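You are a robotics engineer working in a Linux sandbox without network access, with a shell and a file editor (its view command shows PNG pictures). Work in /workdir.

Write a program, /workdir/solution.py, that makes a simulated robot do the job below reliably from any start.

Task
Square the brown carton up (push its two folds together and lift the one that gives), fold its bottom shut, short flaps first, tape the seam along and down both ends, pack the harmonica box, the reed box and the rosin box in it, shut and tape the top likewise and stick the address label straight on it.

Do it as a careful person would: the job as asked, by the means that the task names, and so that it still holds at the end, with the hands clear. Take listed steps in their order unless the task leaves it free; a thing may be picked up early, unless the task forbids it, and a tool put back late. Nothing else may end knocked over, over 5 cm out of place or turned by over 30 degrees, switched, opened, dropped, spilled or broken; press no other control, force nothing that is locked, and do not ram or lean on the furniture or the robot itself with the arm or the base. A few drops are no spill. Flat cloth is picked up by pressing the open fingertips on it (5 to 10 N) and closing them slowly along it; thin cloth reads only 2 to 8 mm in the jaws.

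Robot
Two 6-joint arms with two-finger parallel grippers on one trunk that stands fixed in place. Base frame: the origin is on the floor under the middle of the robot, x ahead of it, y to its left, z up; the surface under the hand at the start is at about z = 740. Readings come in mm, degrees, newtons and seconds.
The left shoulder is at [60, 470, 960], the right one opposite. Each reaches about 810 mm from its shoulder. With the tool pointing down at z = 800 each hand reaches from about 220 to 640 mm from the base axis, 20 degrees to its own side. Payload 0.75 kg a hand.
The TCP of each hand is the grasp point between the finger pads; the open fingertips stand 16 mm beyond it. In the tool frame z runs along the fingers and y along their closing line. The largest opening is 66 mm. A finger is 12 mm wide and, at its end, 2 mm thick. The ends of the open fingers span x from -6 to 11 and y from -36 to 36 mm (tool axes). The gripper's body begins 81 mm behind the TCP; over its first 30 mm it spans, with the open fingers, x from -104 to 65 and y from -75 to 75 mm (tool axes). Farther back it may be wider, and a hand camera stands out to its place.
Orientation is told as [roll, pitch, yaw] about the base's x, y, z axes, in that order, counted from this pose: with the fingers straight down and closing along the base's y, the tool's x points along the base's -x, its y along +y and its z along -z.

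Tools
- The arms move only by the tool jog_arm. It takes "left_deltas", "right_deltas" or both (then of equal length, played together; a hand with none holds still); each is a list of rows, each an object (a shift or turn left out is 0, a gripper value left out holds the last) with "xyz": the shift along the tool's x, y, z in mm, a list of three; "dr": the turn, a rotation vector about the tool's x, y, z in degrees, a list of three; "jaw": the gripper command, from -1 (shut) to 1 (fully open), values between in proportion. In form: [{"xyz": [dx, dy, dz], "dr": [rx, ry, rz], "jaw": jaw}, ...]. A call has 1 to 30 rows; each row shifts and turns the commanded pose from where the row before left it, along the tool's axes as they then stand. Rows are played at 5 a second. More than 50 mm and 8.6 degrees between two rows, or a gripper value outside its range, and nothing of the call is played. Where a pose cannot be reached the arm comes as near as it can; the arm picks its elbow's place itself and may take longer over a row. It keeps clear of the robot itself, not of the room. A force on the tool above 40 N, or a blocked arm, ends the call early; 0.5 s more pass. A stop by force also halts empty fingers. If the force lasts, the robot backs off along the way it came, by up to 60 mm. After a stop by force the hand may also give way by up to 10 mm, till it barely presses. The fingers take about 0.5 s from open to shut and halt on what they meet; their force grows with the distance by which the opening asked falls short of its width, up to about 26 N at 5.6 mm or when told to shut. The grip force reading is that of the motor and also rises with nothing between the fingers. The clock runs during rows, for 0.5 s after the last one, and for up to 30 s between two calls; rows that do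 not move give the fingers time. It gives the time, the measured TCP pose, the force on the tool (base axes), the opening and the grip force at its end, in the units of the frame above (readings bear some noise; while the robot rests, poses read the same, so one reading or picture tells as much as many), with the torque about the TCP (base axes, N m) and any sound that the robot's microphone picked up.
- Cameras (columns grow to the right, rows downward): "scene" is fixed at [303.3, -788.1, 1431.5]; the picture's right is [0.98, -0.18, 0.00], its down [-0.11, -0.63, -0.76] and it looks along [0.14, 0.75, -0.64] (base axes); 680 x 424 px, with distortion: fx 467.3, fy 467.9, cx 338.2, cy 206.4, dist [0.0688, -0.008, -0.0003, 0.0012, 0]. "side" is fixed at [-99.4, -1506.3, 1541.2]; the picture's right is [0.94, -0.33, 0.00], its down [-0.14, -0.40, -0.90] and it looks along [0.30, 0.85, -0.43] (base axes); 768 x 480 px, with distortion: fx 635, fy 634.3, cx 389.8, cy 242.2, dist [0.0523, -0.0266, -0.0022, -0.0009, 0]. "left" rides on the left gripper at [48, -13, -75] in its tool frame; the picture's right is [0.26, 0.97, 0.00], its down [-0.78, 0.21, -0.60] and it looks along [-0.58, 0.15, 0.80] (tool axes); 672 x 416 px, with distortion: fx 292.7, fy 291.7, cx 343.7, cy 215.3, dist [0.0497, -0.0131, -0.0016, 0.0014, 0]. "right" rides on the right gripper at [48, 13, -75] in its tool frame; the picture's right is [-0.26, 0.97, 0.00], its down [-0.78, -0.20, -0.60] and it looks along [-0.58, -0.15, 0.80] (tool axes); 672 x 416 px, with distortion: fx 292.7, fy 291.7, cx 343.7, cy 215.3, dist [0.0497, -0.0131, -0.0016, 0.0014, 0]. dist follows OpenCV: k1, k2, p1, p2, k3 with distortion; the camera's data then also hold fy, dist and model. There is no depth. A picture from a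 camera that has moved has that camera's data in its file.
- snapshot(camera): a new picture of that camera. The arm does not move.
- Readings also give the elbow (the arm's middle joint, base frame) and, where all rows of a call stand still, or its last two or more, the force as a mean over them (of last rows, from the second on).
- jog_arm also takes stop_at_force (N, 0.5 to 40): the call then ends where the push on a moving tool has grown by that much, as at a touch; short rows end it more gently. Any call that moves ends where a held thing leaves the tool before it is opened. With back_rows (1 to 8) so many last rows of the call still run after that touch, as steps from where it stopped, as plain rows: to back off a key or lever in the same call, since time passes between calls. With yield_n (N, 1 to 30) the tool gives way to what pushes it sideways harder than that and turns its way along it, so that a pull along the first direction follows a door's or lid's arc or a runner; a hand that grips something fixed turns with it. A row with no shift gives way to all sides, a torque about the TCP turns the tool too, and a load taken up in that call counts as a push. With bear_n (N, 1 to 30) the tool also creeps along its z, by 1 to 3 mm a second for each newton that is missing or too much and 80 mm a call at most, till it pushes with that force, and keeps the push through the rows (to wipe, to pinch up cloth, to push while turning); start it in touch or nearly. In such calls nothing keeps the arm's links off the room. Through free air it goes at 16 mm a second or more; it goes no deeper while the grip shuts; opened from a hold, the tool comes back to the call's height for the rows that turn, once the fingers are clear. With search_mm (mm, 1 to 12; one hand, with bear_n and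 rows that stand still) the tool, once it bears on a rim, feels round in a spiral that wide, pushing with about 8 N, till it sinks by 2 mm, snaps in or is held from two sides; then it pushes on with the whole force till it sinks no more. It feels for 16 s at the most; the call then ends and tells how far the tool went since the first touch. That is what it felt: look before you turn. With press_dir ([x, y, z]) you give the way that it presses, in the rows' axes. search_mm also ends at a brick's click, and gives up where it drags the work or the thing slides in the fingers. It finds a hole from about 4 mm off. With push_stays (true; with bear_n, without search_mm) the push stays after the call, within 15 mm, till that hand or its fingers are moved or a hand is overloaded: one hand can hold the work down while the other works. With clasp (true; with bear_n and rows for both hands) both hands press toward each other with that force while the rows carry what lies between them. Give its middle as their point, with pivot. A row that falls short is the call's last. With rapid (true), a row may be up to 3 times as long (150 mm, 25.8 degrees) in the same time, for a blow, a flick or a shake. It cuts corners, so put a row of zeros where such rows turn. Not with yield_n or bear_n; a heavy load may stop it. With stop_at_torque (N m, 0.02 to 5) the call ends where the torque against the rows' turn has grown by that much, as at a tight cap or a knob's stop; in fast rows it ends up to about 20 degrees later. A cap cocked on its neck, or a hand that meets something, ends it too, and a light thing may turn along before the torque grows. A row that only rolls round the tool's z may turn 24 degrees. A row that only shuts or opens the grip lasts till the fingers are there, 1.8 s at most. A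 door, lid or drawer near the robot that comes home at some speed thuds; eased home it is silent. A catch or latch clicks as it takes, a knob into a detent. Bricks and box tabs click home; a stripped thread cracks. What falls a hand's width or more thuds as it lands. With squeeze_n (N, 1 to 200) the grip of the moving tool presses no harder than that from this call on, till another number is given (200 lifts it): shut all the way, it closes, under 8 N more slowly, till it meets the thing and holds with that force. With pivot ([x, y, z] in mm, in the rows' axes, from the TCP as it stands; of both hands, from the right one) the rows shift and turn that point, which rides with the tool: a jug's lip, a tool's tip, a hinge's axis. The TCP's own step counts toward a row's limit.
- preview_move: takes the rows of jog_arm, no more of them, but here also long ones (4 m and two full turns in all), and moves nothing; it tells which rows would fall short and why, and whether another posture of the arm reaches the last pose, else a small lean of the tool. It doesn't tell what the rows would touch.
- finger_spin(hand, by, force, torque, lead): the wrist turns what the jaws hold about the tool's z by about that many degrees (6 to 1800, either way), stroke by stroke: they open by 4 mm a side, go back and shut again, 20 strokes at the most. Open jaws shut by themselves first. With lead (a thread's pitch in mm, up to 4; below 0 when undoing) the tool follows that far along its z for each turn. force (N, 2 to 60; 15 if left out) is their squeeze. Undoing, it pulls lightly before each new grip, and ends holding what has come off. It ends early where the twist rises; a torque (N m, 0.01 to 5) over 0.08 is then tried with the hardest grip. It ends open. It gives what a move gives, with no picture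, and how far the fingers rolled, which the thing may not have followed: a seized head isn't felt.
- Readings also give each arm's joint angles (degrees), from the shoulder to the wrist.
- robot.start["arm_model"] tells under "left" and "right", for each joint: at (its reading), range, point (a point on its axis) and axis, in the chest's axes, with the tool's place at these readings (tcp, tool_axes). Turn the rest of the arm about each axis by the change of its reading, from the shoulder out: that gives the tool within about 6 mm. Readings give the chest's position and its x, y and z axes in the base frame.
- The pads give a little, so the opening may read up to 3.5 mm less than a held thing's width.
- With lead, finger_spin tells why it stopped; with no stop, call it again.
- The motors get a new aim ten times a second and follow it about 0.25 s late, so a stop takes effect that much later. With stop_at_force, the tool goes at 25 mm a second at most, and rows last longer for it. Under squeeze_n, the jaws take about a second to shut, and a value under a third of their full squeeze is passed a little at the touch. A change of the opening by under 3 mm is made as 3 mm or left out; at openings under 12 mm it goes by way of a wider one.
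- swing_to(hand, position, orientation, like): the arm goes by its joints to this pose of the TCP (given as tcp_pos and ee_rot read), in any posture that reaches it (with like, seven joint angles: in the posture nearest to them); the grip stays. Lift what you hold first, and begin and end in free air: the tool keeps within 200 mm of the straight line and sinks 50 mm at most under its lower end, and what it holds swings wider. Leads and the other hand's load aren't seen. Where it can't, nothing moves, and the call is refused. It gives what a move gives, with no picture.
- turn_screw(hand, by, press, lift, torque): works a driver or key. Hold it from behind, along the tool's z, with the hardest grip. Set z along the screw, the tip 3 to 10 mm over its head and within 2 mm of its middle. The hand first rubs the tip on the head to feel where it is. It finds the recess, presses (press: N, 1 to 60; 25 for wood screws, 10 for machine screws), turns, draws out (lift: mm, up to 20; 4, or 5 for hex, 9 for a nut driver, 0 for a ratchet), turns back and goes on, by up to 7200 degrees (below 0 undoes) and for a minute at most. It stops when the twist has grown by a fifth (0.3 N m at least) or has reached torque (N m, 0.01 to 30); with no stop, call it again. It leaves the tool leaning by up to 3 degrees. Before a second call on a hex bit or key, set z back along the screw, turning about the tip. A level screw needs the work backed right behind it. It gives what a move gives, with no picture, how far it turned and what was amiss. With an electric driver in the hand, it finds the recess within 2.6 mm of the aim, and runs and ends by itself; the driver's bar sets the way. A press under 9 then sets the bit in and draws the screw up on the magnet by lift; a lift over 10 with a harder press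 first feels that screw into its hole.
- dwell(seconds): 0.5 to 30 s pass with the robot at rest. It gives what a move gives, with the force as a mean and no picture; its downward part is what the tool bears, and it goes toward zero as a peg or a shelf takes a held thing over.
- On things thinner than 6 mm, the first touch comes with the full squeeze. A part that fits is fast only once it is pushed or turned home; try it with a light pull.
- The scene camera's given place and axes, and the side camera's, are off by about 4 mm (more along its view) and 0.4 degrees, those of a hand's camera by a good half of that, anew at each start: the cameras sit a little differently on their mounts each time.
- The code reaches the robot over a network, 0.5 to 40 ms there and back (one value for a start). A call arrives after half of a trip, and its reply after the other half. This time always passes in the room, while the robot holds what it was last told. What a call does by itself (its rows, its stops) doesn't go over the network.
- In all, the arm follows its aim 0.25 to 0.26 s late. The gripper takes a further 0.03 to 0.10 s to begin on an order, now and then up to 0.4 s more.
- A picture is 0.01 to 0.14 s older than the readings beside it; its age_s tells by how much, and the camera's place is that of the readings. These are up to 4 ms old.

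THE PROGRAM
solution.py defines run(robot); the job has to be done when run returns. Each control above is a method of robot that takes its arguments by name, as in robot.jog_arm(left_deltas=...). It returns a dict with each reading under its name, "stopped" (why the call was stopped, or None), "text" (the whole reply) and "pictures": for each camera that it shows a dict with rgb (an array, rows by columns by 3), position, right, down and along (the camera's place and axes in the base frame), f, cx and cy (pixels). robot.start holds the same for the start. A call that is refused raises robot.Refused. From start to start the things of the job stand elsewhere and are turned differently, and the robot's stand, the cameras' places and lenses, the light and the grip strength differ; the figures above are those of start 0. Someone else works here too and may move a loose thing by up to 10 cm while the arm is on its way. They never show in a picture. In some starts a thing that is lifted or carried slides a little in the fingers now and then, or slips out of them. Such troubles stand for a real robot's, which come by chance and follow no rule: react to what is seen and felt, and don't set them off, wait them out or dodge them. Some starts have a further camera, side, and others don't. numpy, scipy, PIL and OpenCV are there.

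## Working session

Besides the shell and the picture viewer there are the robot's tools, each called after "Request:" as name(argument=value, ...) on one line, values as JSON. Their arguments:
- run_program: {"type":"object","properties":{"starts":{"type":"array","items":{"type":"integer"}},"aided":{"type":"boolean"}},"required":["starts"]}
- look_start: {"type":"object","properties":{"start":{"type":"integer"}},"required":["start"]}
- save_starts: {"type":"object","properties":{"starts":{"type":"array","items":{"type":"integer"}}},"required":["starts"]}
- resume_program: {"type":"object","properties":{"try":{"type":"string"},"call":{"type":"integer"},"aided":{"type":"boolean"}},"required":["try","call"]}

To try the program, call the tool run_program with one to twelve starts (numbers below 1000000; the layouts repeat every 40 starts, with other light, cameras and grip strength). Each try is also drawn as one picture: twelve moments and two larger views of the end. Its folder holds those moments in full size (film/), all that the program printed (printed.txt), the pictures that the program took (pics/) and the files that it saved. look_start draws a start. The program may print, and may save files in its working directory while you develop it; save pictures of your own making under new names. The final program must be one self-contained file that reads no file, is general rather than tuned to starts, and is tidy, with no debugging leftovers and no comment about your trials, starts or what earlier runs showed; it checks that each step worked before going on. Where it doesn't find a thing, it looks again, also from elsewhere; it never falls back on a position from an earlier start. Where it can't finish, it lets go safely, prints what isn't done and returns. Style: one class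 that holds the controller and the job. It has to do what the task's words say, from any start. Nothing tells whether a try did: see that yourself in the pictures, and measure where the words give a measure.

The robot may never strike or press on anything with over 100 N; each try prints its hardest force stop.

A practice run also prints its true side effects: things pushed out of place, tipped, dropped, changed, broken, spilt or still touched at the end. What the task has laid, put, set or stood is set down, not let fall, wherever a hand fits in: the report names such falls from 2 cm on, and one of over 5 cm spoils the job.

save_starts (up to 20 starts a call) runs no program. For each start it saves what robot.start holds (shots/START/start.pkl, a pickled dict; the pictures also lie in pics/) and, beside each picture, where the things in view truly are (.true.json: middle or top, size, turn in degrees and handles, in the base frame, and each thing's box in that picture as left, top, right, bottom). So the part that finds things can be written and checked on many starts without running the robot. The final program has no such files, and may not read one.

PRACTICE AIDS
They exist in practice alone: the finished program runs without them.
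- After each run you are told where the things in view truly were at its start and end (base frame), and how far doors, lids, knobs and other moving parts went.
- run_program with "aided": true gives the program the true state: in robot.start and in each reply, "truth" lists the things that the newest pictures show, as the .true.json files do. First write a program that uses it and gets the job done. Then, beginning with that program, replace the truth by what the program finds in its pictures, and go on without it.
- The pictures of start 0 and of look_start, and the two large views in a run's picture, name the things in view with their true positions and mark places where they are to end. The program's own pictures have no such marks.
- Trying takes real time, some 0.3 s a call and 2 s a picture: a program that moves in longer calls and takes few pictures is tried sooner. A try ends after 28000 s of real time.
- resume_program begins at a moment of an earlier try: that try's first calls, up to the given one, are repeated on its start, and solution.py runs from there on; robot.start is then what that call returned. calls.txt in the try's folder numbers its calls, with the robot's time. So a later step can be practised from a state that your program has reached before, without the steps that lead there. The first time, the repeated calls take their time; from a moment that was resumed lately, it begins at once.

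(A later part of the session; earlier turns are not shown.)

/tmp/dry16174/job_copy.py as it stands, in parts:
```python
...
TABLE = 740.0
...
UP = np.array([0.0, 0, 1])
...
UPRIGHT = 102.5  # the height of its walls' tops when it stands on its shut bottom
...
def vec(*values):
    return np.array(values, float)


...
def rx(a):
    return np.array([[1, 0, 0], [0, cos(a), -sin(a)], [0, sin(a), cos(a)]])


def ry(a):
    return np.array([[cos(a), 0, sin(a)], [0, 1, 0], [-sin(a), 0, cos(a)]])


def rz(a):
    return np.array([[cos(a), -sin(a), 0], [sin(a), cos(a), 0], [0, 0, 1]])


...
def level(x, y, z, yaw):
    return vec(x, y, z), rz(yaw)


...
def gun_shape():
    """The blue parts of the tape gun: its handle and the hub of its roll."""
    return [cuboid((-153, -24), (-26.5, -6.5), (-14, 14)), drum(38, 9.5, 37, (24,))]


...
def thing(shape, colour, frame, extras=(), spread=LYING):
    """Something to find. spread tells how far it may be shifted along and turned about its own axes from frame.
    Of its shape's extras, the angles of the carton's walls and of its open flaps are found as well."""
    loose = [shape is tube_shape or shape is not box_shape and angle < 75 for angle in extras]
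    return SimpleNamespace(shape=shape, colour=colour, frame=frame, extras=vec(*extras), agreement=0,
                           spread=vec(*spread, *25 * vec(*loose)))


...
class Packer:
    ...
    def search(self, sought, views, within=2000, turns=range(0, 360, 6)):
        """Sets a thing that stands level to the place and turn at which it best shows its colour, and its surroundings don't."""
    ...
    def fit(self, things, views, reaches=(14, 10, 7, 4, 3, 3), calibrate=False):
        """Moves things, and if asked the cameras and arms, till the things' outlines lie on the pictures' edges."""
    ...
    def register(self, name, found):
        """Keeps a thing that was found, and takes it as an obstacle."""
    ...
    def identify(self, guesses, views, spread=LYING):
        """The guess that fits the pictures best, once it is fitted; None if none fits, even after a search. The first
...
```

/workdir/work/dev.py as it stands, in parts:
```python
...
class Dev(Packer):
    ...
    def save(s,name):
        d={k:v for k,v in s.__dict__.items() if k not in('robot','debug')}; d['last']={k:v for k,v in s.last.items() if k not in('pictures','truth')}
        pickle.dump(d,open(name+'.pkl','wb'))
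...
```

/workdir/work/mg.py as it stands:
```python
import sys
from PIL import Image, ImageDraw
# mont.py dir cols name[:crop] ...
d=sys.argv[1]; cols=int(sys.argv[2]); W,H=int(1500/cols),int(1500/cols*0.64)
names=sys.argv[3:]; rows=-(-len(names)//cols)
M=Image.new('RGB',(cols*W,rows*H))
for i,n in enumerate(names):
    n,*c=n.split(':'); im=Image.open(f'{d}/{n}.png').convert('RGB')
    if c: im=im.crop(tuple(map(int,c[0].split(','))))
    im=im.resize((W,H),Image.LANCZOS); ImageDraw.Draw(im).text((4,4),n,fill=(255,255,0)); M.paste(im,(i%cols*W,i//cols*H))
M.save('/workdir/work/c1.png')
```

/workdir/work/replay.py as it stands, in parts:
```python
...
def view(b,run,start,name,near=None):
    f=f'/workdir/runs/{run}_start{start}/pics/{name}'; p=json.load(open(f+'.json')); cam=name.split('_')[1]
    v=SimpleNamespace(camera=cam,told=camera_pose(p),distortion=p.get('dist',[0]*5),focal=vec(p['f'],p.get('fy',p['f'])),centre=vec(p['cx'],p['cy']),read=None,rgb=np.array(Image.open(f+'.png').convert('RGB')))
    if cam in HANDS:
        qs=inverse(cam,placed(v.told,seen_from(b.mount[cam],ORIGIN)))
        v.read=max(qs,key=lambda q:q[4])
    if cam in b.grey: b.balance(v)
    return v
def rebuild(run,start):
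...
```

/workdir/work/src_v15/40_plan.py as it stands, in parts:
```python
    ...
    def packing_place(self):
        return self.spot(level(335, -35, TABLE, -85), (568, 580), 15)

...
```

```bash
cd /workdir/work; cat > mont.py <<'EOF'
from PIL import Image, ImageDraw
import numpy as np
def mont(images,cols=3,out='/workdir/work/c1.png',scale=1,names=None):
    ims=[(Image.open(im) if isinstance(im,str) else Image.fromarray(im) if isinstance(im,np.ndarray) else im).convert('RGB') for im in images]
    W=int(max(i.width for i in ims)*scale); H=int(max(i.height for i in ims)*scale); rows=-(-len(ims)//cols); M=Image.new('RGB',(cols*W,rows*H))
    for i,im in enumerate(ims):
        im=im.resize((int(im.width*scale),int(im.height*scale)),Image.LANCZOS)
        if names: ImageDraw.Draw(im).text((4,4),names[i],fill=(255,255,0))
        M.paste(im,(i%cols*W,i//cols*H))
    M.save(out)
EOF
cat > t232.py <<'EOF'
from replay import *
b=rebuild('096',232)
pl=b.packing_place(); print('place',fr(pl),pl[0],b.edge)
top=level(322,-30,pl[0][2],92)
i=b.names.index('601_left'); print(b.names[i-45:i+1])
for ns in (('606_scene','607_side'),('601_left','606_scene','607_side'),('618_left','621_right','622_scene','623_side'),('637_left','639_right','640_scene','641_side')):
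    V=[view(b,'096',232,n) for n in ns]
    G=[thing(upright_shape,'brown',top,e) for e in ([(0,0,0,0)] if ns[0]<'61' else [(0,90,0,90),(0,90,0,0),(0,0,0,90),(0,0,0,0)])]
    g=b.identify(G,V); print(ns,g and (fr(g.frame),g.extras,round(g.agreement,2)))
EOF
timeout 550 python3 t232.py; cat src/55_clasp.py; grep -n "def packing_place" -A22 src/40_plan.py
```

```text
place (335,-27,-85) [335. -27. 740.] 250.0
['476_right', '477_scene', '478_side', '482_left', '483_scene', '484_side', '486_left', '487_scene', '488_side', '492_left', '494_right', '495_scene', '496_side', '498_left', '500_right', '501_scene', '502_side', '504_left', '506_right', '507_scene', '508_side', '511_left', '513_left', '514_scene', '515_side', '519_left', '520_scene', '521_side', '523_left', '524_scene', '525_side', '543_left', '547_left', '548_scene', '549_side', '551_left', '552_scene', '553_side', '572_left', '577_left', '578_scene', '579_side', '581_left', '582_scene', '583_side', '601_left']
('606_scene', '607_side') None
('601_left', '606_scene', '607_side') None
('618_left', '621_right', '622_scene', '623_side') None
('637_left', '639_right', '640_scene', '641_side') None

    # ---- Moving the whole carton

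    def tow(self, place):
        """Takes the open carton to place by a long flap. While its walls can shear it is lifted, not dragged."""
        carton = self.things["carton"]
        track = between(carton.frame, level(*place[0][:2], carton.frame[0][2], yaw_of(place)), 4)
        lift = 25 * UP * len(carton.extras[4:])

        def way(side, *hold):
            steps = [(track[0], 45), (track[0], 0), *[(shifted(top, lift), 0) for top in track], (track[-1], 0), (track[-1], 45)]
            return [on_flap(top, side, carton.extras[1 + side], *hold, back, *carton.extras[4:]) for top, back in steps]

        tilts = (85, 75, 62) if carton.extras[3] > 75 else (50, 40, 25)
        self.grip({LEFT: 36})
        poses, _ = self.ready_one(LEFT, way, itertools.product((-1, 1), tilts, (0, 180)), ignore=("carton",))
        self.confirm("carton")
        self.go(LEFT, poses[1], step=8)
        self.grip({LEFT: 0})
        self.check_grip(LEFT, "flap", 3)
        self.hope_for(frame=track[-1])
        self.go(LEFT, *poses[2:-2], step=8, angle=3, hold=1)
        self.settle({LEFT: poses[-3]}, axes=(1, 1, 0))
        self.show("towed")
        self.go(LEFT, poses[-2], step=8, hold=1)
        self.grip({LEFT: 36})
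        self.go(LEFT, poses[-1], step=10)
        self.review()

    def turn_over(self):
        """Lifts the taped carton between the finger pads, rolls it over and sets it down at the packing place."""
        place = self.packing_place()
        top = self.things["carton"].frame
        goal = level(max(place[0][0] + 15, self.edge + BREADTH + 5), -90, top[0][2], yaw_of(place))
        if self.cramped:
            self.drag_alone("carton", (goal[0], top[1]), [UP])
        if any(apart(self.things["carton"].frame, goal) > (50, 14)):
            self.drag("carton", goal, TURNING_SPOTS, HANDS)
        top = self.things["carton"].frame
        swing = turn_between(top[1], place[1])[2]
        first, last = top[0] - 72 * UP, place[0] + 72 * UP
        aloft = vec(*(first + last)[:2] / 2, TABLE + 240)
        steps = [(first + 15 * UP, 0, 25), (first, 0, 4), (first, 0, 0), (first + 90 * UP, 0, 0),
                 *[(aloft, over, 0) for over in np.linspace(0, 180, 9)], *[(last + up * UP, 180, 0) for up in (100, 15, -2)],
                 (last, 180, 6), (last + 15 * UP, 180, 25)]

        def clasp(hand, box, tilt, off):
            inward = vec(-SIDE[hand], 0, 0)
            pose = touching(-(LENGTH + off) * inward, lean(90 + 90 * SIDE[hand], tilt, 180), inward)
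            return pressing(hand, placed(box, pose), (0 if off else 12) * box[1] @ inward)

        def way(hand, sense, skew):
            return [clasp(hand, (middle, top[1] @ rz(swing * over / 180) @ rx(sense * over + skew)), 90 - 12 * cos(over), off)
                    for middle, over, off in steps]

        self.grip({hand: OPENING for hand in HANDS})
        ways, _ = self.ready(way, {hand: [(0,), (18,), (-18,)] for hand in HANDS}, [(1,), (-1,)], ignore=("carton",))
        self.confirm("carton")
        self.follow(part(ways, 1, 3), step=6)
        self.hope_for(upright_shape, shifted(place, UPRIGHT * UP), (0,) * 4)
        self.show("clasp")
        self.follow(part(ways, 3, -2), step=9, angle=4)
        self.show("carried")
        self.follow(part(ways, -2), step=6)
        self.review()
23:    def packing_place(self):
24-        return self.spot(level(335, -35, TABLE, -85), (568, 580), 15)
25-
26-    def squaring_room(self, flat):
27-        """How well the flat carton can be squared where flat puts it, with the small boxes out of the way; under 0 it can't."""
28-        checks = {"ignore": ("carton", "table", *ITEMS), "absent": ITEMS}
29-        fold = placed(flat, LEFT_FOLD)
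30-        sweep = np.vstack([carried(fold, lattice(np.linspace(-137, 137, 7), np.linspace(-330, 20, 9), (75,), 0)),
31-                           carried(flat, rim_of(205, 137, (8,)))])
32-        room = min(room_between(sweep, self.obstacles(*checks["ignore"])) + 3, 28 - abs(wrap(yaw_of(flat) + 90)),
33-                   carried(flat, lattice((-215, 215), (-30,), (0,)))[:, 0].min() - self.edge)
34-        tube = placed(level(0, -235, BREADTH, -90), (ORIGIN[0], rx(90)))
35-        for hand, way, options in ((RIGHT, poking, [()]), (LEFT, stopping, [(90,), (-90,)]), (RIGHT, forking, [(90,), (-90,)]),
36-                                   (LEFT, lambda *hold: [on_tube(tube, *hold)], TUBE_HOLDS)):
37-            if room >= 0:
38-                room = min(room, self.best_score(hand, lambda *option: [placed(fold, pose) for pose in way(*option)], options,
39-                                                 gap=OPENING * (way is forking), **checks))
40-        return room
41-
42-    def squaring_place(self):
43-        """The flat carton's place if it can be squared there, else a near one at which it can, or None."""
44-        flat = self.things["carton"].frame
45-        if self.squaring_room(flat) > 0.5:
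```

```bash
cd /workdir/work; sed -i 's/top=level(322,-30,pl\[0\]\[2\],92)/top=level(322,-30,TABLE+UPRIGHT,-88)/; s/^i=b.names.*$//' t232.py; sed -i "s/for ns in (/for ns in (('492_left','494_right','495_scene','496_side'),('498_left','500_right','501_scene','502_side'),('504_left','506_right','507_scene','508_side'),/" t232.py; timeout 550 python3 t232.py; cat src/00_head.py | sed -n 12,57p
```

```text
place (335,-27,-85) [335. -27. 740.] 250.0
('492_left', '494_right', '495_scene', '496_side') ('(324,-26,-87)', array([ 5.9, -3.3, -0.8,  1. ]), np.float64(0.52))
('498_left', '500_right', '501_scene', '502_side') ('(329,-26,-87)', array([ 1.1, -2.9,  1.2,  1.9]), np.float64(0.62))
('504_left', '506_right', '507_scene', '508_side') ('(330,-28,-86)', array([ 1. ,  0.3,  0.6, -0.3]), np.float64(0.65))
('606_scene', '607_side') ('(323,-21,-85)', array([  2.6, -10.2,   1.5,   2.2]), np.float64(0.59))
('601_left', '606_scene', '607_side') ('(323,-25,-86)', array([ 1.4, -0.5,  0. ,  0.4]), np.float64(0.62))
('618_left', '621_right', '622_scene', '623_side') ('(329,-37,-89)', array([ 1.4, 90. , -0.5, 90. ]), np.float64(0.57))
('637_left', '639_right', '640_scene', '641_side') ('(322,-37,-78)', array([ 1.9, 90. ,  0.8, 90. ]), np.float64(0.63))

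JOB = ("square the carton", "fold the short bottom flaps", "tape the bottom", "turn the carton over",
       "pack the harmonica box", "pack the reed box", "pack the rosin box", "fold the short top flaps", "tape the top",
       "lay the label on", "press the label down")
# Lengths are in mm, angles in degrees. A pose is a pair (position, axes as columns).
TABLE = 740.0
LEFT, RIGHT = HANDS = ("left", "right")
SIDE, OTHER = {LEFT: -1, RIGHT: 1}, {LEFT: RIGHT, RIGHT: LEFT}
SHOULDER = {LEFT: np.array([60.0, 470, 960]), RIGHT: np.array([60.0, -470, 960])}
UPPER_ARM, FOREARM, HAND, ELBOW_OFFSET = 305.9, 300.0, 199.8, 11.31
LIMITS = np.array([[-175.0, 175], [-104, 70], [2, 178], [-175, 175], [-105, 126], [-175, 175]])
FRICTION_LAG = np.array([0.27, 0.5, 0.48, 0.15, 0.15, 0.33])
SOFTNESS = np.array([0.8, 0.32, 0.31, 0.7, 0.4, 2.5])  # degrees that a joint gives for each N m
FLANGE = np.array([[0.0, 0, 1], [0, 1, 0], [-1, 0, 0]])
DOWN = np.diag([-1.0, 1, -1])
UP = np.array([0.0, 0, 1])
ORIGIN = np.zeros(3), np.eye(3)
OPENING = 66.0
ROW_LIMITS = 49, 8.5  # how far a row may shift and turn the tool
# Half sizes of the squared carton: along its seam, across it, up its walls and up to the edges of its open flaps.
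LENGTH, BREADTH, WALL, TALL = 123.5, 88.5, 50.5, 137.0
UPRIGHT = 102.5  # the height of its walls' tops when it stands on its shut bottom
LABEL_PLACE = 40  # how far from the seam the label's middle is to lie
ITEMS = {"harmonica box": (115, 40, 30), "reed box": (85, 52, 26), "rosin box": (55, 45, 28)}
ITEM_COLOURS = {"harmonica box": "red", "reed box": "yellow", "rosin box": "green"}
# The tape gun in its own frame, x from its handle to its nose: its roller's middle, and all of it as balls.
ROLLER = np.array([141.5, -49.5, 0])
GUN = np.array([(x, -16.5, 0, 19) for x in (-140, -110, -80)] + [(38, 9.5, 0, 58), (100, -30, 0, 32), (141.5, -49.5, 0, 27)])
GUN_BOXES = (((-84, -16.5, -7), (138, 24, 44)), ((38, 9.5, 0), (104, 104, 54)), ((118, -28, 0), (72, 68, 58)))
FEEDER_BOXES = (((27, 0, -38), (122, 122, 76)), ((-44, 0, 0), (28, 78, 4)))  # in the label's frame
# Colours, after division by the table's: the direction and the length of (red - green, green - blue).
HUES = {"brown": (50, 0.3), "red": (8, 0.65), "yellow": (76, 0.75), "green": (142, 0.42), "blue": (237, 0.43)}
CELL = 6
GRID = np.stack(np.meshgrid(np.arange(100.0, 860, CELL), np.arange(-800.0, 560, CELL), indexing="ij"), axis=2)
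# How far an arm's joints and shoulder may be off their readings, and the places and axes of fixed and hand cameras.
ARM_SPREAD = np.array([0.8, 0.3, 0.35, 2.5, 1.5, 2.6, 4, 1.2, 1.6])
SKEW_SPREAD = np.array([[4, 4, 8, 0.4, 0.4, 0.4], [1.6, 1.6, 3.5, 0.2, 0.2, 0.15]])
# How far a thing may be shifted along and turned about its own axes when it lies on the table, or aslant on something else.
LYING, ASLANT = (50, 50, 0, 0, 0, 30), (50, 50, 15, 20, 20, 30)
# Joint angles: at rest, and those from which the hand cameras survey the table with the wrists turned in many ways.
REST = np.array([0.0, -30, 115, 0, 70, 0])
SURVEY = {LEFT: ((72, 18, 71, -38, 67, -122), (71, 30, 49, -51, 104, -137), (51, 20, 97, 98, 28, 14),
                 (37, 46, 42, 42, 90, -33), (13, 21, 92, 84, 62, 101), (-7, 8, 88, 51, 99, 29), (-6, -16, 116, 42, 56, 131)),
          RIGHT: ((67, 34, 58, -24, 101, 100), (76, 7, 104, -54, 86, -85), (56, -5, 140, -74, 62, -67),
                  (-18, 12, 130, 71, 88, -11), (-48, -1, 97, 53, 90, 103), (-57, -27, 134, 56, 61, 91),
                  (-35, -23, 108, -1, 77, -139))}
```

```bash
cd /workdir; cat > work/st1.py <<'EOF'
import re,glob,numpy as np,collections
D=collections.defaultdict(list)
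for f in sorted(glob.glob('runs/0[5-9]*/log.txt')):
    stage='';prev=None
    for ln in open(f):
        if ln.startswith('=='): stage=' '.join(ln.split()[5:]); first=True
        m=re.search(r'case\d+/(\d) carton (\w+) .* err \[([^\]]*)\]',ln)
        if m:
            e=[float(x) for x in m[3].split()]
            if 'fold the short' in stage and first and prev: D[(m[2],'glance',m[1])].append(e+prev[0]); first=False
            prev=(e,m[1])
for k,v in D.items():
    v=np.array(v); print(k,len(v),'glance mean',v[:,:3].mean(0).round(1),'sd',v[:,:3].std(0).round(1),'review mean',v[:,3:].mean(0).round(1),'sd',v[:,3:].std(0).round(1),'max',np.abs(v[:,[0,3]]).max(0),'avg sd',((v[:,0]+v[:,3])/2).std().round(1))
EOF
python3 work/st1.py
```

```text
('upturn', 'glance', '2') 101 glance mean [-0.1  0.5 -0.1] sd [3.7 4.  0.5] review mean [-0.5  0.5 -0.1] sd [3.6 2.8 0.4] max [10.9 11. ] avg sd 3.6
('uprigh', 'glance', '2') 75 glance mean [-0.8 -0.3  0.1] sd [2.6 2.9 0.4] review mean [-0.7 -0.5 -0.1] sd [2.5 2.1 0.3] max [6.2 6.1] avg sd 2.4
```

View /workdir/runs/096_start261/film.png

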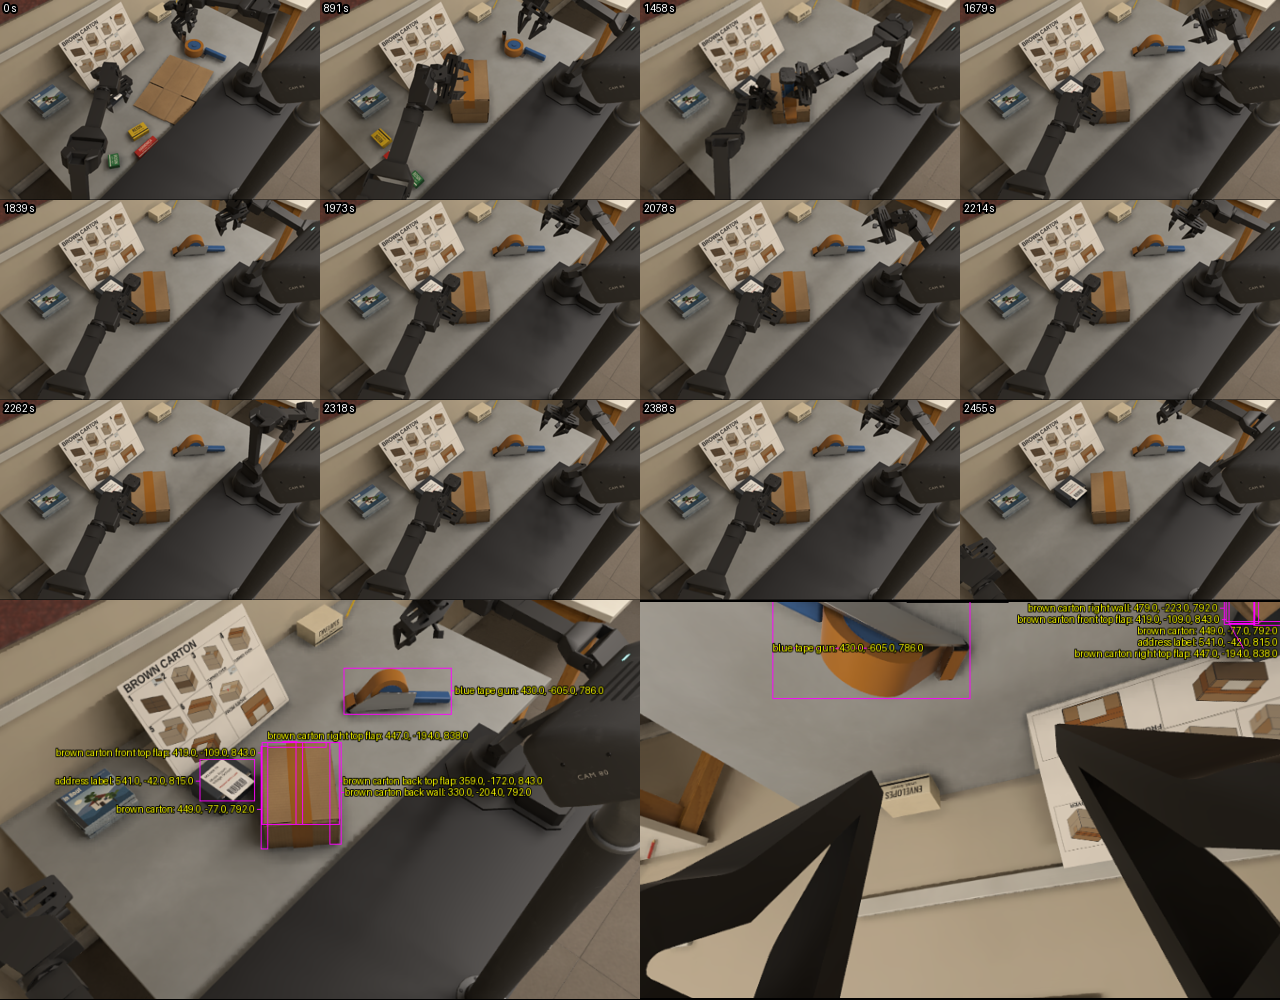

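```bash
cd /workdir; cat work/src/70_tape.py; grep -n "def gun_shape" -A22 work/src/12_shapes.py; grep -n "GRASP" work/src/1*.py work/src/40_plan.py; ls runs/096_start261/pics | grep png | awk -F_ '$1>640' | head -40 | tr '\n' ' '
```

```text
    # ---- Taping

    def take_gun(self, grasp):
        """Takes the gun, which lies on its side, by its handle."""
        self.handled, gun = "gun", self.things["gun"].frame
        self.grip({RIGHT: OPENING})
        self.ready_one(RIGHT, lambda: [shifted(placed(gun, grasp), up * UP) for up in (80, 0)], ignore=("gun",), gap=50)
        self.go(RIGHT, shifted(placed(self.confirm("gun", RIGHT), grasp), 35 * UP))
        gun = self.confirm("gun", RIGHT)
        tool = placed(gun, grasp)
        self.grip({RIGHT: 50})
        self.go(RIGHT, tool, step=8)
        self.settle({RIGHT: tool})
        self.grip({RIGHT: 0}, squeeze_n=200)
        self.take(RIGHT, "gun", 23, seen_from(gun, self.pose(RIGHT)), GUN, 4.5)
        self.go(RIGHT, shifted(tool, 30 * UP), shifted(tool, 110 * UP), step=8)
        self.show("lifted", ("scene",))

    def put_back(self, hand, place=None):
        """Lays what a hand holds where it was taken from, or at place; or as near to this as it can."""
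        def way(x, about):
            frame = placed(shifted(place or self.things[self.holds[hand]].frame, (x, 0, 0)), level(0, 0, 0, about))
            return [shifted(frame, up * UP) for up in (90, 45, 0)]

        def reached(route):
            return self.best_score(hand, lambda: [placed(pose, self.grasp[hand]) for pose in route[:2]]) > 0

        route = next(filter(reached, itertools.starmap(way, itertools.product((0, 12, -12, 30, 60), (0, 8, -8)))), way(0, 0))
        self.ready_one(hand, lambda: [placed(pose, self.grasp[hand]) for pose in route[:2]])
        self.set_down(hand, route, min(self.gap(hand) + 28, OPENING))

    def move_gun(self, place):
        self.take_gun(self.moving_grasp(self.things["gun"].frame, place) or MOVING_GRASPS[0])
        self.put_back(RIGHT, place)
        self.confirm("gun", RIGHT)

    def locate_gun(self, frame):
        self.locate("gun", *[thing(shape, "blue", frame) for shape in (gun_shape, overturned_shape)], hands=(RIGHT,))

    def right_gun(self):
        """Lifts the overturned gun by its handle's end till it hangs, turns it about, and lays it down on its other side."""
        self.handled, gun = "gun", self.things["gun"].frame
        aloft = vec(380, self.home[0][1], TABLE + 345)

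        def way(tilt, roll, about):
            grasp = placed(gun, (vec(-125, 16.5, -4), lean(0, tilt, roll)))
            turning = [(aloft, lean(yaw_of(gun) + share * wrap(yaw_of(self.home) - yaw_of(gun)), 0, roll + share * about))
                       for share in np.linspace(0, 1, 5)]
            arc = [placed(self.home, (vec(150 - 275 * sin(a), -16.5, 248 * cos(a) + 6), lean(0, 30, roll + 180)))
                   for a in range(0, 91, 15)]
            return [shifted(grasp, 70 * UP), grasp, shifted(grasp, gun[1] @ (60, 0, 230)),
                    *turning, shifted(arc[0], 50 * UP), *arc, shifted(arc[-1], 70 * UP)]

        self.clear_for(RIGHT)
        self.grip({RIGHT: OPENING})
        _, hold = self.ready_one(RIGHT, way, itertools.product((0, 25, -25), (0, 180), (180, -180)), ignore=("gun",), gap=50)
        gun = self.confirm("gun", RIGHT)
        poses = way(*hold)
        self.go(RIGHT, poses[1], step=8)
        self.settle({RIGHT: poses[1]})
        self.grip({RIGHT: 0}, squeeze_n=200)
        self.check_grip(RIGHT, "gun", 23)
        self.go(RIGHT, *poses[2:-1], step=10)
        self.show("laid")
        self.grip({RIGHT: 50})
        self.go(RIGHT, poses[-1], step=10)
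        self.locate_gun(self.home)

    def steady(self, top):
        """Presses the shut left fingertips on the far flap, so that the carton stays in place. Gives the pose above that spot."""
        def way(*hold):
            return [placed(top, tip_at((-10, 60 + height / 2, 2 + height), lean(*hold))) for height in (40, 0)]

        self.grip({LEFT: 0})
        (above, on), _ = self.ready_one(LEFT, way, itertools.product((-45, -60, -75), (50, 60), (0, 180)), ignore=("carton",))
        self.go(LEFT, on, pressing(LEFT, on, -15 * UP), step=6)
        return above

    def plan_strip(self, top, grasp, force, dabbing):
        """The stretches of a strip with the gun as square to both ends as the arm can hold it, so that it twists least."""
        def fits(*pitches):
            found = self.chain({RIGHT: sum(taping(top, grasp, *pitches), [])}, self.aimed, 20, 5)
            return found and all(q[2] > 20 and self.clearance(RIGHT, q, ("carton",), fingers=False) > 6 for q in found[0][RIGHT])

        high = next(filter(fits, range(124 if dabbing else 128, 96, -4)), 96)
        for low in range(14, 33, 2):
            if fits(high, low):
                self.note("pitches", high, low)
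                return taping(top, grasp, high, low, force, dabbing)
        raise RuntimeError("the gun doesn't reach along the seam")

    def roll(self, *poses):
        """Takes the gun along poses, and tells how often tape was heard to unwind."""
        before = len(self.heard)
        self.go(RIGHT, *poses, step=5, hold=1)
        self.note("heard", self.heard[before:])
        return self.heard[before:].count("rip")

    def tape(self, seam):
        """Holds the flaps shut with the left hand, and tapes up the right end, along the seam and down the left end."""
        top = self.hold_shut()
        self.take_gun(TAPING_GRASP)
        score, path = self.rate(RIGHT, sum(taping(top, self.grasp[RIGHT]), []), ("carton",))
        self.note("taping score", score)
        if score < 0:
            raise RuntimeError("the gun doesn't reach along the seam")
        self.travel(RIGHT, path[0])
        for force, dabbing, rips in ((4.5, False, 2), (4.5, True, 2), (5.5, False, 2), (5.2, True, 1)):
            # The gun's weight swivels it between the pads: the grasp is moved most of the way to the one that is seen.
            grasp = between(self.grasp[RIGHT], self.in_hand(RIGHT, (5, 1, 5, 1, 6, 1)), 6)[4]
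            top = self.glance("carton")
            up, first, second, down, cut = self.plan_strip(top, grasp, force, dabbing)
            self.go(RIGHT, up[0])
            self.settle({RIGHT: up[0]})
            self.heard = []
            for poses in [[pose] for pose in up[1:]] if dabbing else [up[1:]]:
                self.roll(*poses)
            if " ".join(self.heard).split("snap")[-1].count("rip") >= rips:
                self.show("on"); self.roller(top, grasp)
                break
            self.note("NO RIP")
            self.go(RIGHT, shifted(up[-1], 30 * top[1][:, 0]), up[0], step=8)
        else:
            raise RuntimeError("the tape doesn't stick")
        self.heard = []
        self.roll(*first)
        self.show("half"); self.roller(top, grasp)
        self.go(LEFT, shifted(self.pose(LEFT), 15 * UP), placed(top, tip_at((-130, 30, 60), lean(-10, 45, 0))), step=10)
        above = self.steady(top)
        self.roll(*second)
        if "snap" not in self.heard:
            self.done.add(seam)
        for deeper in (0, 5):
            self.go(RIGHT, down[0], step=8)
            rips = self.roll(*[shifted(pose, deeper * top[1][:, 0]) for pose in down[1:3]])
            self.show("second"); self.roller(top, grasp)
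            self.go(RIGHT, down[3], step=6)
            if rips > 1:
                break
            self.note("NO RIP LEFT")
        self.go(RIGHT, *cut, step=10)
        self.go(LEFT, above, step=10)
        self.put_back(RIGHT)
        self.review()
        self.check_tape()
        if seam not in self.done:
            raise RuntimeError("the strip isn't whole")

    def check_tape(self):
        """Looks along the seam from both ends. Raises unless the flaps are shut and the tape runs down both ends."""
        carton = self.things["carton"]
        if min(carton.extras) < 75:
            raise RuntimeError("the flaps have sprung open")
        for hand in HANDS:
            end, azimuth = SIDE[hand], yaw_of(carton.frame) + 90 + 90 * SIDE[hand]
            view = self.look(hand, carton.frame[0] + carton.frame[1] @ (end * 70, 0, 0),
                             [(azimuth + by, tilt, 300) for by in (0, -25, 25, -45, 45) for tilt in (40, 55)])
            for xs, zs in ((np.arange(10, 115, 5), (2,)), ((LENGTH,), np.arange(-32, -7, 4))):
                on, beside = (self.brownness(view, carried(carton.frame, lattice(end * vec(*xs), ys, zs)))
                              for ys in ((-8, 8), (-55, 55)))
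                self.note("tape", hand, np.percentile(on, (20, 50)) * 100, np.percentile(beside, (50, 90)) * 100)
                if np.percentile(on, 20) < np.median(beside) + 0.025:
                    raise RuntimeError(f"the tape is missing at the {hand} end")

    def brownness(self, view, balls):
        """How deep the colour is at these points: the tape's is deeper than the card's."""
        colours = sample(view.balanced, project(view, self.eye(view), balls[:, :3])[None])[0]
        return 1 - colours[:, 2] / (colours[:, 0] + 0.01)
55:def gun_shape():
56-    """The blue parts of the tape gun: its handle and the hub of its roll."""
57-    return [cuboid((-153, -24), (-26.5, -6.5), (-14, 14)), drum(38, 9.5, 37, (24,))]
58-
59-
60-def overturned_shape():
61-    """The blue parts of the tape gun when it has fallen on its roll, so that its side plate hides most of the hub."""
62-    solids = cuboid((-153, -30), (6.5, 26.5), (-14, 14)), np.minimum(drum(38, -9.5, 36, (25,)), (99, -24, 99))
63-    return [solid @ ry(-4.3).T for solid in solids]
64-
65-
66-def label_shape():
67-    return [cuboid((-57, 57), (-38, 38), (0,))]
68-
69-
70-def thing(shape, colour, frame, extras=(), spread=LYING):
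71-    """Something to find. spread tells how far it may be shifted along and turned about its own axes from frame.
72-    Of its shape's extras, the angles of the carton's walls and of its open flaps are found as well."""
73-    loose = [shape is tube_shape or shape is not box_shape and angle < 75 for angle in extras]
74-    return SimpleNamespace(shape=shape, colour=colour, frame=frame, extras=vec(*extras), agreement=0,
75-                           spread=vec(*spread, *25 * vec(*loose)))
76-
77-
work/src/11_moves.py:2:TAPING_GRASP = vec(-38, -16.5, -3), lean(0, 45, 180)
work/src/11_moves.py:3:MOVING_GRASPS = [(vec(-38, -16.5, -3), lean(0, tilt, roll))
work/src/40_plan.py:66:        return next((grasp for least in (3, 0) for grasp in MOVING_GRASPS
work/src/40_plan.py:75:            fits = (room_between(carried(aside, GUN), self.room["clutter"]) > 10 and self.gun_room(TAPING_GRASP) > 5
1001_right.png 1002_scene.png 1003_side.png 1005_right.png 1006_scene.png 1007_side.png 1010_right.png 1011_scene.png 1012_side.png 1015_right.png 1016_scene.png 1017_side.png 1021_left.png 1023_right.png 1024_scene.png 1025_side.png 1027_right.png 1028_scene.png 1029_side.png 1032_right.png 1033_scene.png 1034_side.png 1037_right.png 1038_scene.png 1039_side.png 644_scene.png 645_side.png 658_left.png 660_right.png 661_scene.png 662_side.png 666_scene.png 667_side.png 671_scene.png 672_side.png 676_scene.png 677_side.png 681_right.png 682_scene.png 683_side.png 
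```

```bash
cd /workdir; ls runs/096_start261/pics | grep png | sort -n | awk -F_ '$1>683 && $1<800' | tr '\n' ' '; awk '$2>1490 && $2<1640' runs/096_start261/calls.txt | awk '{printf "%s:%s:%s ", $1,$2,substr($4,1,2)}'; python3 work/mg.py runs/096_start261/pics 3 1001_right 1002_scene:300,40,540,200 1003_side 1005_right 1010_right 1015_right
```

```text
685_right.png 686_scene.png 687_side.png 695_scene.png 696_right.png 697_left.png 698_side.png 699_scene.png 700_side.png 706_scene.png 707_right.png 708_left.png 709_side.png 710_scene.png 711_side.png 751_left.png 754_right.png 755_scene.png 756_side.png 758_right.png 759_scene.png 760_side.png 763_right.png 764_scene.png 765_side.png 768_right.png 769_scene.png 770_side.png 774_left.png 776_right.png 777_scene.png 778_side.png 780_right.png 781_scene.png 782_side.png 784_right.png 785_scene.png 786_side.png 788_right.png 789_scene.png 790_side.png 794_left.png 796_right.png 797_scene.png 798_side.png 715:1492.4:jo 716:1492.5:sn 717:1498.3:jo 718:1499.1:sw 719:1499.1:sn 720:1499.2:sn 721:1499.2:sn 722:1502.6:jo 723:1502.7:sn 724:1502.7:sn 725:1502.8:sn 726:1517.3:jo 727:1518.0:jo 728:1518.0:sn 729:1518.1:sn 730:1518.2:sn 731:1541.6:jo 732:1542.7:jo 733:1542.7:sn 734:1542.8:sn 735:1542.8:sn 736:1563.2:jo 737:1565.6:jo 738:1567.0:jo 739:1567.0:sn 740:1570.8:jo 741:1570.9:sn 742:1570.9:sn 743:1571.0:sn 744:1575.2:jo 745:1575.2:sn 746:1575.2:sn 747:1575.3:sn 748:1589.7:jo 749:1589.7:sn 750:1589.8:sn 751:1589.9:sn 752:1612.1:jo 753:1612.1:sn 754:1612.2:sn 755:1612.3:sn 756:1631.9:jo 757:1634.2:jo 758:1635.6:jo 759:1635.6:sn 760:1639.7:jo 761:1639.7:sn 762:1639.8:sn 763:1639.8:sn 
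```

View /workdir/work/c1.png

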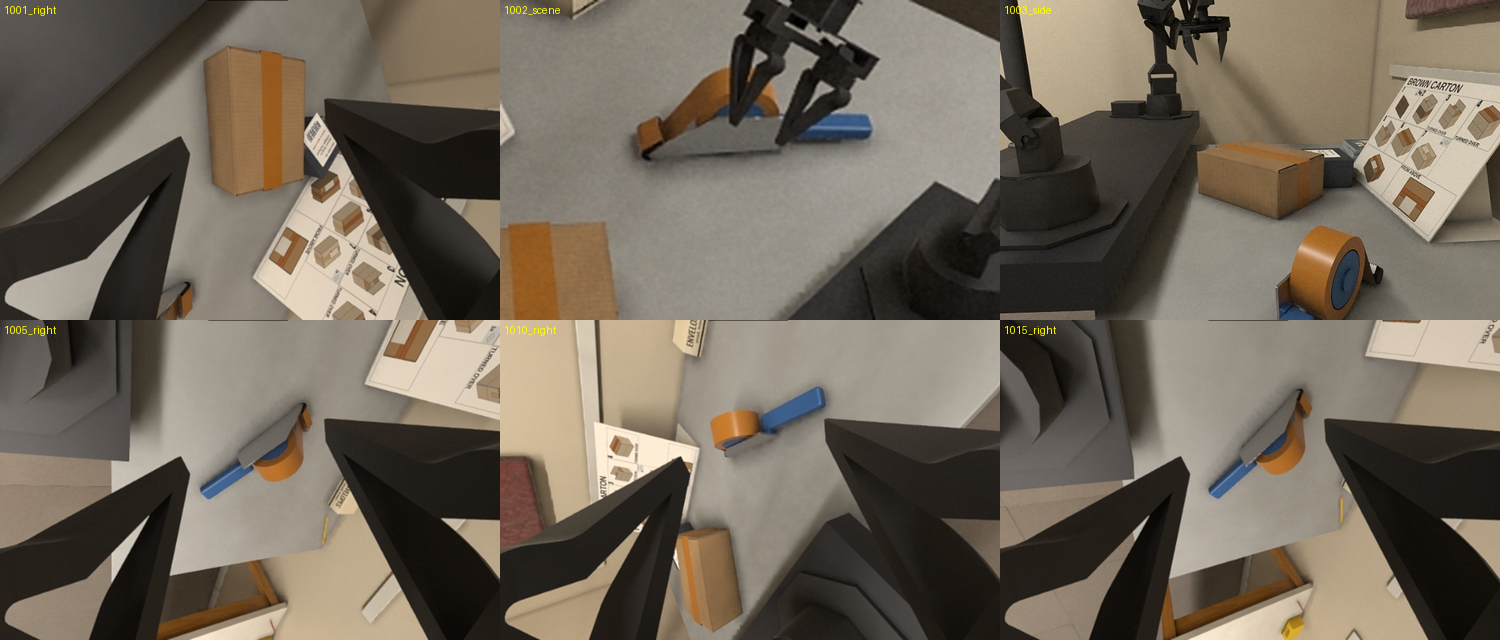

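```bash
cd /workdir; cat work/src/30_see.py; grep -n "def drum" -A6 work/src/12_shapes.py; grep -n "def level" -A4 work/src/10_geom.py; grep -n "def moved" -A5 work/src/12_shapes.py;  grep -n "def lean" -A6 work/src/1*.py; grep -n "def tip_at" -A4 work/src/1*.py; grep -n "def touching" -A8 work/src/1*.py; grep -n "def yaw_of" -A3 work/src/1*.py; grep -n overturned work/src/*
```

```text
    # ---- Finding things

    def snap(self, camera):
        """Takes a picture. Its colours are divided by the table's, and what the dark arms hide is marked."""
        picture = self.call("snapshot", camera=camera)["pictures"][camera]
        view = SimpleNamespace(camera=camera, told=camera_pose(picture), distortion=picture.get("dist", [0] * 5),
                               focal=vec(picture["f"], picture.get("fy", picture["f"])), centre=vec(picture["cx"], picture["cy"]),
                               read=self.joints(camera) - self.offset[camera] if camera in HANDS else None,
                               rgb=picture["rgb"])
        if camera in self.grey:
            self.balance(view)
        return view

    def balance(self, view):
        view.balanced, view.likeness = cv2.GaussianBlur(view.rgb / self.grey[view.camera], (0, 0), 0.6), {}
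        dark = (view.balanced.max(axis=2) < 0.5) & (np.ptp(view.balanced, axis=2) < 0.1)
        thick = cv2.morphologyEx(dark.astype(np.uint8), cv2.MORPH_OPEN, np.ones((7, 7)))
        view.hidden = cv2.dilate(thick, np.ones((5, 5))).astype(np.float32)

    def learn_grey(self, views):
        """Takes the colour of the table as each camera sees it."""
        for camera in {view.camera for view in views}:
            colours = np.vstack([self.from_above(view, view.rgb, TABLE)[20:70].reshape(-1, 3)
                                 for view in views if view.camera == camera])
            colours = colours[colours.min(axis=1) > 60].astype(np.float32)
            least_brown = colours[np.argsort(colours[:, 0] / colours[:, 2])]
            self.grey[camera] = np.median(least_brown[len(colours) // 10:len(colours) // 2], axis=0)
        for view in views:
            self.balance(view)

    def eye(self, view, arm=None, skew=None):
        """Where the camera truly was."""
        camera = view.camera
        skew = self.skew[camera] if skew is None else skew
        pose = placed(view.told, (skew[:3], turn(skew[3:])))
        if camera not in HANDS:
            return pose
        offset, shift = (self.offset[camera], self.shift[camera]) if arm is None else (arm[:6], arm[6:])
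        return placed(shifted(forward(camera, view.read + offset), shift), seen_from(forward(camera, view.read), pose))

    def from_above(self, view, image, height, beyond=0):
        """An image of a view, laid out on the level GRID at a height."""
        return sample(image, project(view, self.eye(view), plane(height)).reshape(GRID.shape), beyond)

    def screens(self, sought):
        """What may hide a thing besides the arms: the carton."""
        return self.room.get("carton", ()) if sought.colour != "brown" else ()

    def search(self, sought, views, within=2000, turns=range(0, 360, 6)):
        """Sets a thing that stands level to the place and turn at which it best shows its colour, and its surroundings don't."""
        solids = sought.shape(*sought.extras)
        lines = np.array([pair for solid in solids for pair in itertools.combinations(0.9 * solid + 0.1 * solid.mean(axis=0), 2)])
        lengths = np.linalg.norm(lines[:, 1] - lines[:, 0], axis=1)
        lines = lines[self.random.choice(len(lines), 100, p=lengths / lengths.sum())]
        corners = np.vstack(solids)
        ring = np.array([corners[np.argmax(corners @ (way + UP / 100))] + 20 * way
                         for way in (rz(a)[0] for a in range(5, 366, 15))])
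        along = np.cumsum([0, *np.linalg.norm(np.diff(ring, axis=0), axis=1)])
        around = np.column_stack([np.interp(np.linspace(0, along[-1], 40), along, values) for values in ring.T])
        points = np.vstack([lines[:, 0] + self.random.random((100, 1)) * (lines[:, 1] - lines[:, 0]), around])
        weights = [1 / len(lines)] * len(lines) + [-0.5 / len(around)] * len(around)
        heights = np.round(points[:, 2] / 15) * 15 + sought.frame[0][2]
        maps = {}
        for height in set(heights):
            sight = [~screened(plane(height), self.eye(view), self.screens(sought)).reshape(GRID.shape[:2])
                     * (1 - self.from_above(view, view.hidden, height, 1)) for view in views]
            shown = [np.clip(1.6 * self.from_above(view, likeness(view, sought.colour), height) - 0.3, 0, 1) for view in views]
            maps[height] = np.sum(np.multiply(sight, shown), axis=0) / (np.sum(sight, axis=0) + 0.3)
        allowed = np.linalg.norm(GRID - sought.frame[0][:2], axis=2) < within
        best = 0, sought.frame
        for axes in (rz(angle) @ sought.frame[1] for angle in turns):
            score = allowed * sum(weight * cv2.warpAffine(maps[height], vec((1, 0, -y), (0, 1, -x)), GRID.shape[1::-1])
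                                  for weight, height, (x, y, _) in zip(weights, heights, points @ axes.T / CELL))
            if score.max() > best[0]:
                best = score.max(), (vec(*GRID.reshape(-1, 2)[score.argmax()], sought.frame[0][2]), axes)
        sought.frame = best[1]
        return best[0]

    def fit(self, things, views, reaches=(14, 10, 7, 4, 3, 3), calibrate=False):
        """Moves things, and if asked the cameras and arms, till the things' outlines lie on the pictures' edges."""
        hands, cameras = (HANDS, sorted(self.grey)) if calibrate else ((), ())
        spreads = [each.spread for each in things] + [ARM_SPREAD for _ in hands] + [SKEW_SPREAD[int(c in HANDS)] for c in cameras]
        splits = np.cumsum([len(s) for s in spreads])[:-1]
        spread = np.concatenate(spreads)
        values = np.concatenate([0 * each.spread for each in things] + [np.append(self.offset[h], self.shift[h]) for h in hands]
                                + [self.skew[c] for c in cameras])
        changes = np.diag(spread)[spread > 0]

        def state(values):
            parts = iter(np.split(values, splits))
            poses = [(placed(each.frame, (v[:3], turn(v[3:6]))), each.extras + v[6:]) for each, v in zip(things, parts)]
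            return poses, dict(zip(hands, parts)), dict(zip(cameras, parts))

        def scene(values):
            poses, arms, skews = state(values)
            return ([[frame[0] + solid @ frame[1].T for solid in each.shape(*extras)]
                     for each, (frame, extras) in zip(things, poses)],
                    [self.eye(view, arms.get(view.camera), skews.get(view.camera)) for view in views])

        def misses(values):
            solids, eyes = scene(values)
            corners = [np.vstack(shape) for shape in solids]
            return np.concatenate([[]] + [((project(views[v], eyes[v], corners[t][i] + share * (corners[t][j] - corners[t][i]))
                                            - pixels) * outward).sum(axis=1) for t, v, i, j, share, pixels, outward in matches])

        for reach in reaches:
            solids, eyes = scene(values)
            matches, counts = [], np.zeros((len(things), 2))
            for (t, each), (v, view) in itertools.product(enumerate(things), enumerate(views)):
                i, j, share = outline(solids[t], eyes[v], 8 / view.focal[0])
                if not len(i):
                    continue
                corners = np.vstack(solids[t])
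                points, onward = (corners[i] + s * (corners[j] - corners[i]) for s in (share, share + 0.01))
                pixels, ahead = project(view, eyes[v], points), project(view, eyes[v], onward)
                outward = (ahead - pixels)[:, ::-1] * (1, -1) / (np.linalg.norm(ahead - pixels, axis=1, keepdims=True) + 1e-9)
                away, found, in_sight = edges(view, each.colour, pixels, outward, reach)
                agrees = found & (np.abs(away) < 1.5)
                counts[t] += np.sum(agrees), np.sum(agrees | in_sight & ~screened(points, eyes[v], self.screens(each)))
                matches.append((t, v, *[a[found] for a in (i, j, share, pixels + away[:, None] * outward, outward)]))
            errors = misses(values)
            slopes = np.column_stack([(misses(values + 1e-3 * change) - errors) * 1e3 for change in changes])
            step = np.zeros(len(changes))
            for soft in (0.3 + reach / 8) * vec(4, 2, 1, 1, 1, 1):
                weighted = slopes.T / (1 + ((errors + slopes @ step) / soft) ** 2)
                step = -np.linalg.solve(weighted @ slopes + np.eye(len(step)),
                                        weighted @ errors + values[spread > 0] / spread[spread > 0])
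            values = values + step @ changes
        poses, arms, skews = state(values)
        self.debug = matches, misses(values), scene(values)
        for each, pose, (agreeing, in_sight) in zip(things, poses, counts):
            (each.frame, each.extras), each.agreement = pose, agreeing / (in_sight + 5)
        for hand, arm in arms.items():
            self.aimed[hand] = self.aimed[hand] + arm[:6] - self.offset[hand]
            self.offset[hand], self.shift[hand] = arm[:6], arm[6:]
        self.skew.update(skews)
9:def drum(x, y, radius, zs):
10-    return np.array([(x + radius * cos(a), y + radius * sin(a), z) for a in range(0, 360, 15) for z in zs])
11-
12-
13-def panels(angle, upper, lower):
14-    """The walls and flaps of the standing carton about its middle, from its near wall round by the right one."""
15-    slant = 170 * vec(cos(angle), sin(angle), 0)
211:def level(x, y, z, yaw):
212-    return vec(x, y, z), rz(yaw)
213-
214-
215-def yaw_of(frame):
78:def moved(known, frame, spread=LYING):
79-    return thing(known.shape, known.colour, frame, known.extras, spread)
80-
81-
82-def small_box(name, frame, height):
83-    """One of the small boxes on the table under frame, lying so that it has this height."""
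work/src/10_geom.py:48:def lean(azimuth, tilt, roll=0):
work/src/10_geom.py-49-    """Tool axes that point down, leaned by tilt toward azimuth and rolled about the fingers."""
work/src/10_geom.py-50-    return rz(azimuth) @ ry(-tilt) @ DOWN @ rz(roll)
work/src/10_geom.py-51-
work/src/10_geom.py-52-
work/src/10_geom.py-53-def tip_at(point, axes):
work/src/10_geom.py-54-    """The pose that puts the shut fingertips over a point, their lowest corner at its height."""
work/src/10_geom.py:53:def tip_at(point, axes):
work/src/10_geom.py-54-    """The pose that puts the shut fingertips over a point, their lowest corner at its height."""
work/src/10_geom.py-55-    low = min(axes[2] @ vec(x, y, 16) for x in (-5, 9) for y in (-2, 2))
work/src/10_geom.py-56-    middle = axes @ vec(2, 0, 16)
work/src/10_geom.py-57-    return np.asarray(point, float) - vec(middle[0], middle[1], low), axes
work/src/10_geom.py:60:def touching(point, axes, toward):
work/src/10_geom.py-61-    """The pose in which the shut fingertips, coming toward a face, meet it at a point."""
work/src/10_geom.py-62-    corner = vec(2, 0, 16) + np.clip(5 * axes.T @ toward, -1, 1) * (7, 2, 0)
work/src/10_geom.py-63-    return point - axes @ corner, axes
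work/src/10_geom.py-64-
work/src/10_geom.py-65-
work/src/10_geom.py-66-def give(hand, q, force, point):
work/src/10_geom.py-67-    """How far the soft joints turn under a force on a point of the tool."""
work/src/10_geom.py-68-    (tcp, axes), elbow, wrist, joints = linkage(hand, q)
work/src/10_geom.py:215:def yaw_of(frame):
work/src/10_geom.py-216-    return heading(frame[1][:, 0])
work/src/10_geom.py-217-
work/src/10_geom.py-218-
work/src/12_shapes.py:60:def overturned_shape():
work/src/35_survey.py:6:            frame = found.frame[0], found.frame[1] @ rx(180 * (found.shape is overturned_shape))
work/src/70_tape.py:39:        self.locate("gun", *[thing(shape, "blue", frame) for shape in (gun_shape, overturned_shape)], hands=(RIGHT,))
work/src/70_tape.py:42:        """Lifts the overturned gun by its handle's end till it hangs, turns it about, and lays it down on its other side."""
work/src/90_job.py:7:        if self.things["gun"].shape is overturned_shape:
```

```bash
cd /workdir/work; cp -r src src_v15b 2>/dev/null; cat > t261.py <<'EOF'
from replay import *
b=rebuild('096',261)
home=b.things['gun'].frame; print('home',fr(home))
b.register('carton',thing(upright_shape,'brown',level(*(vec(449,-77,0)+rz(-45)@vec(0,-86.7,0))[:2],TABLE+UPRIGHT,-45),(90,)*4))
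def mk(side,pitch,n):
    def f(): return [s@(ry(-pitch)@rx(90*side)).T+17*UP for s in gun_shape()[:n]]
    f.__name__='edge%d_%d'%(side,n); return f
shapes=[gun_shape,overturned_shape,mk(1,7,2),mk(-1,20.5,2),mk(1,7,1),mk(-1,20.5,1)]
for ns in (('758_right','759_scene','760_side'),('763_right','764_scene','765_side'),('758_right','759_scene','763_right','764_scene'),('758_right','759_scene')):
    V=[view(b,'096',261,n) for n in ns]; print(ns)
    for sh in shapes:
        t0=time.time(); g=thing(sh,'blue',home); b.search(g,V,150,sorted(range(-180,180,4),key=abs)); b.fit([g],V)
        print('  ',sh.__name__,fr(g.frame),round(g.agreement,2),round(time.time()-t0,1))
EOF
timeout 570 python3 t261.py
```

```text
True
home (414,-594,8)
('758_right', '759_scene', '760_side')
   gun_shape (311,-613,-80) 0.09 2.0
   overturned_shape (366,-659,-134) 0.12 1.9
   edge1_2 (331,-645,89) 0.12 2.0
   edge-1_2 (360,-631,-154) 0.14 2.0
   edge1_1 (423,-604,48) 0.71 1.8
   edge-1_1 (401,-585,60) 0.53 2.0
('763_right', '764_scene', '765_side')
   gun_shape (333,-674,48) 0.14 2.0
   overturned_shape (372,-665,-127) 0.08 1.9
   edge1_2 (363,-679,-130) 0.23 2.0
   edge-1_2 (356,-704,54) 0.15 2.0
   edge1_1 (425,-606,48) 0.72 1.8
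   edge-1_1 (404,-604,55) 0.43 1.9
('758_right', '759_scene', '763_right', '764_scene')
   gun_shape (331,-674,50) 0.16 2.1
   overturned_shape (408,-635,-129) 0.19 2.1
   edge1_2 (290,-655,41) 0.14 2.2
   edge-1_2 (368,-634,-161) 0.18 2.2
   edge1_1 (427,-604,48) 0.57 1.9
   edge-1_1 (415,-593,55) 0.44 2.0
('758_right', '759_scene')
   gun_shape (331,-609,-110) 0.11 1.8
   overturned_shape (369,-664,-142) 0.23 1.9
   edge1_2 (302,-642,42) 0.18 2.0
   edge-1_2 (337,-684,42) 0.19 1.9
   edge1_1 (423,-602,49) 0.74 1.9
   edge-1_1 (401,-584,60) 0.74 1.8
```

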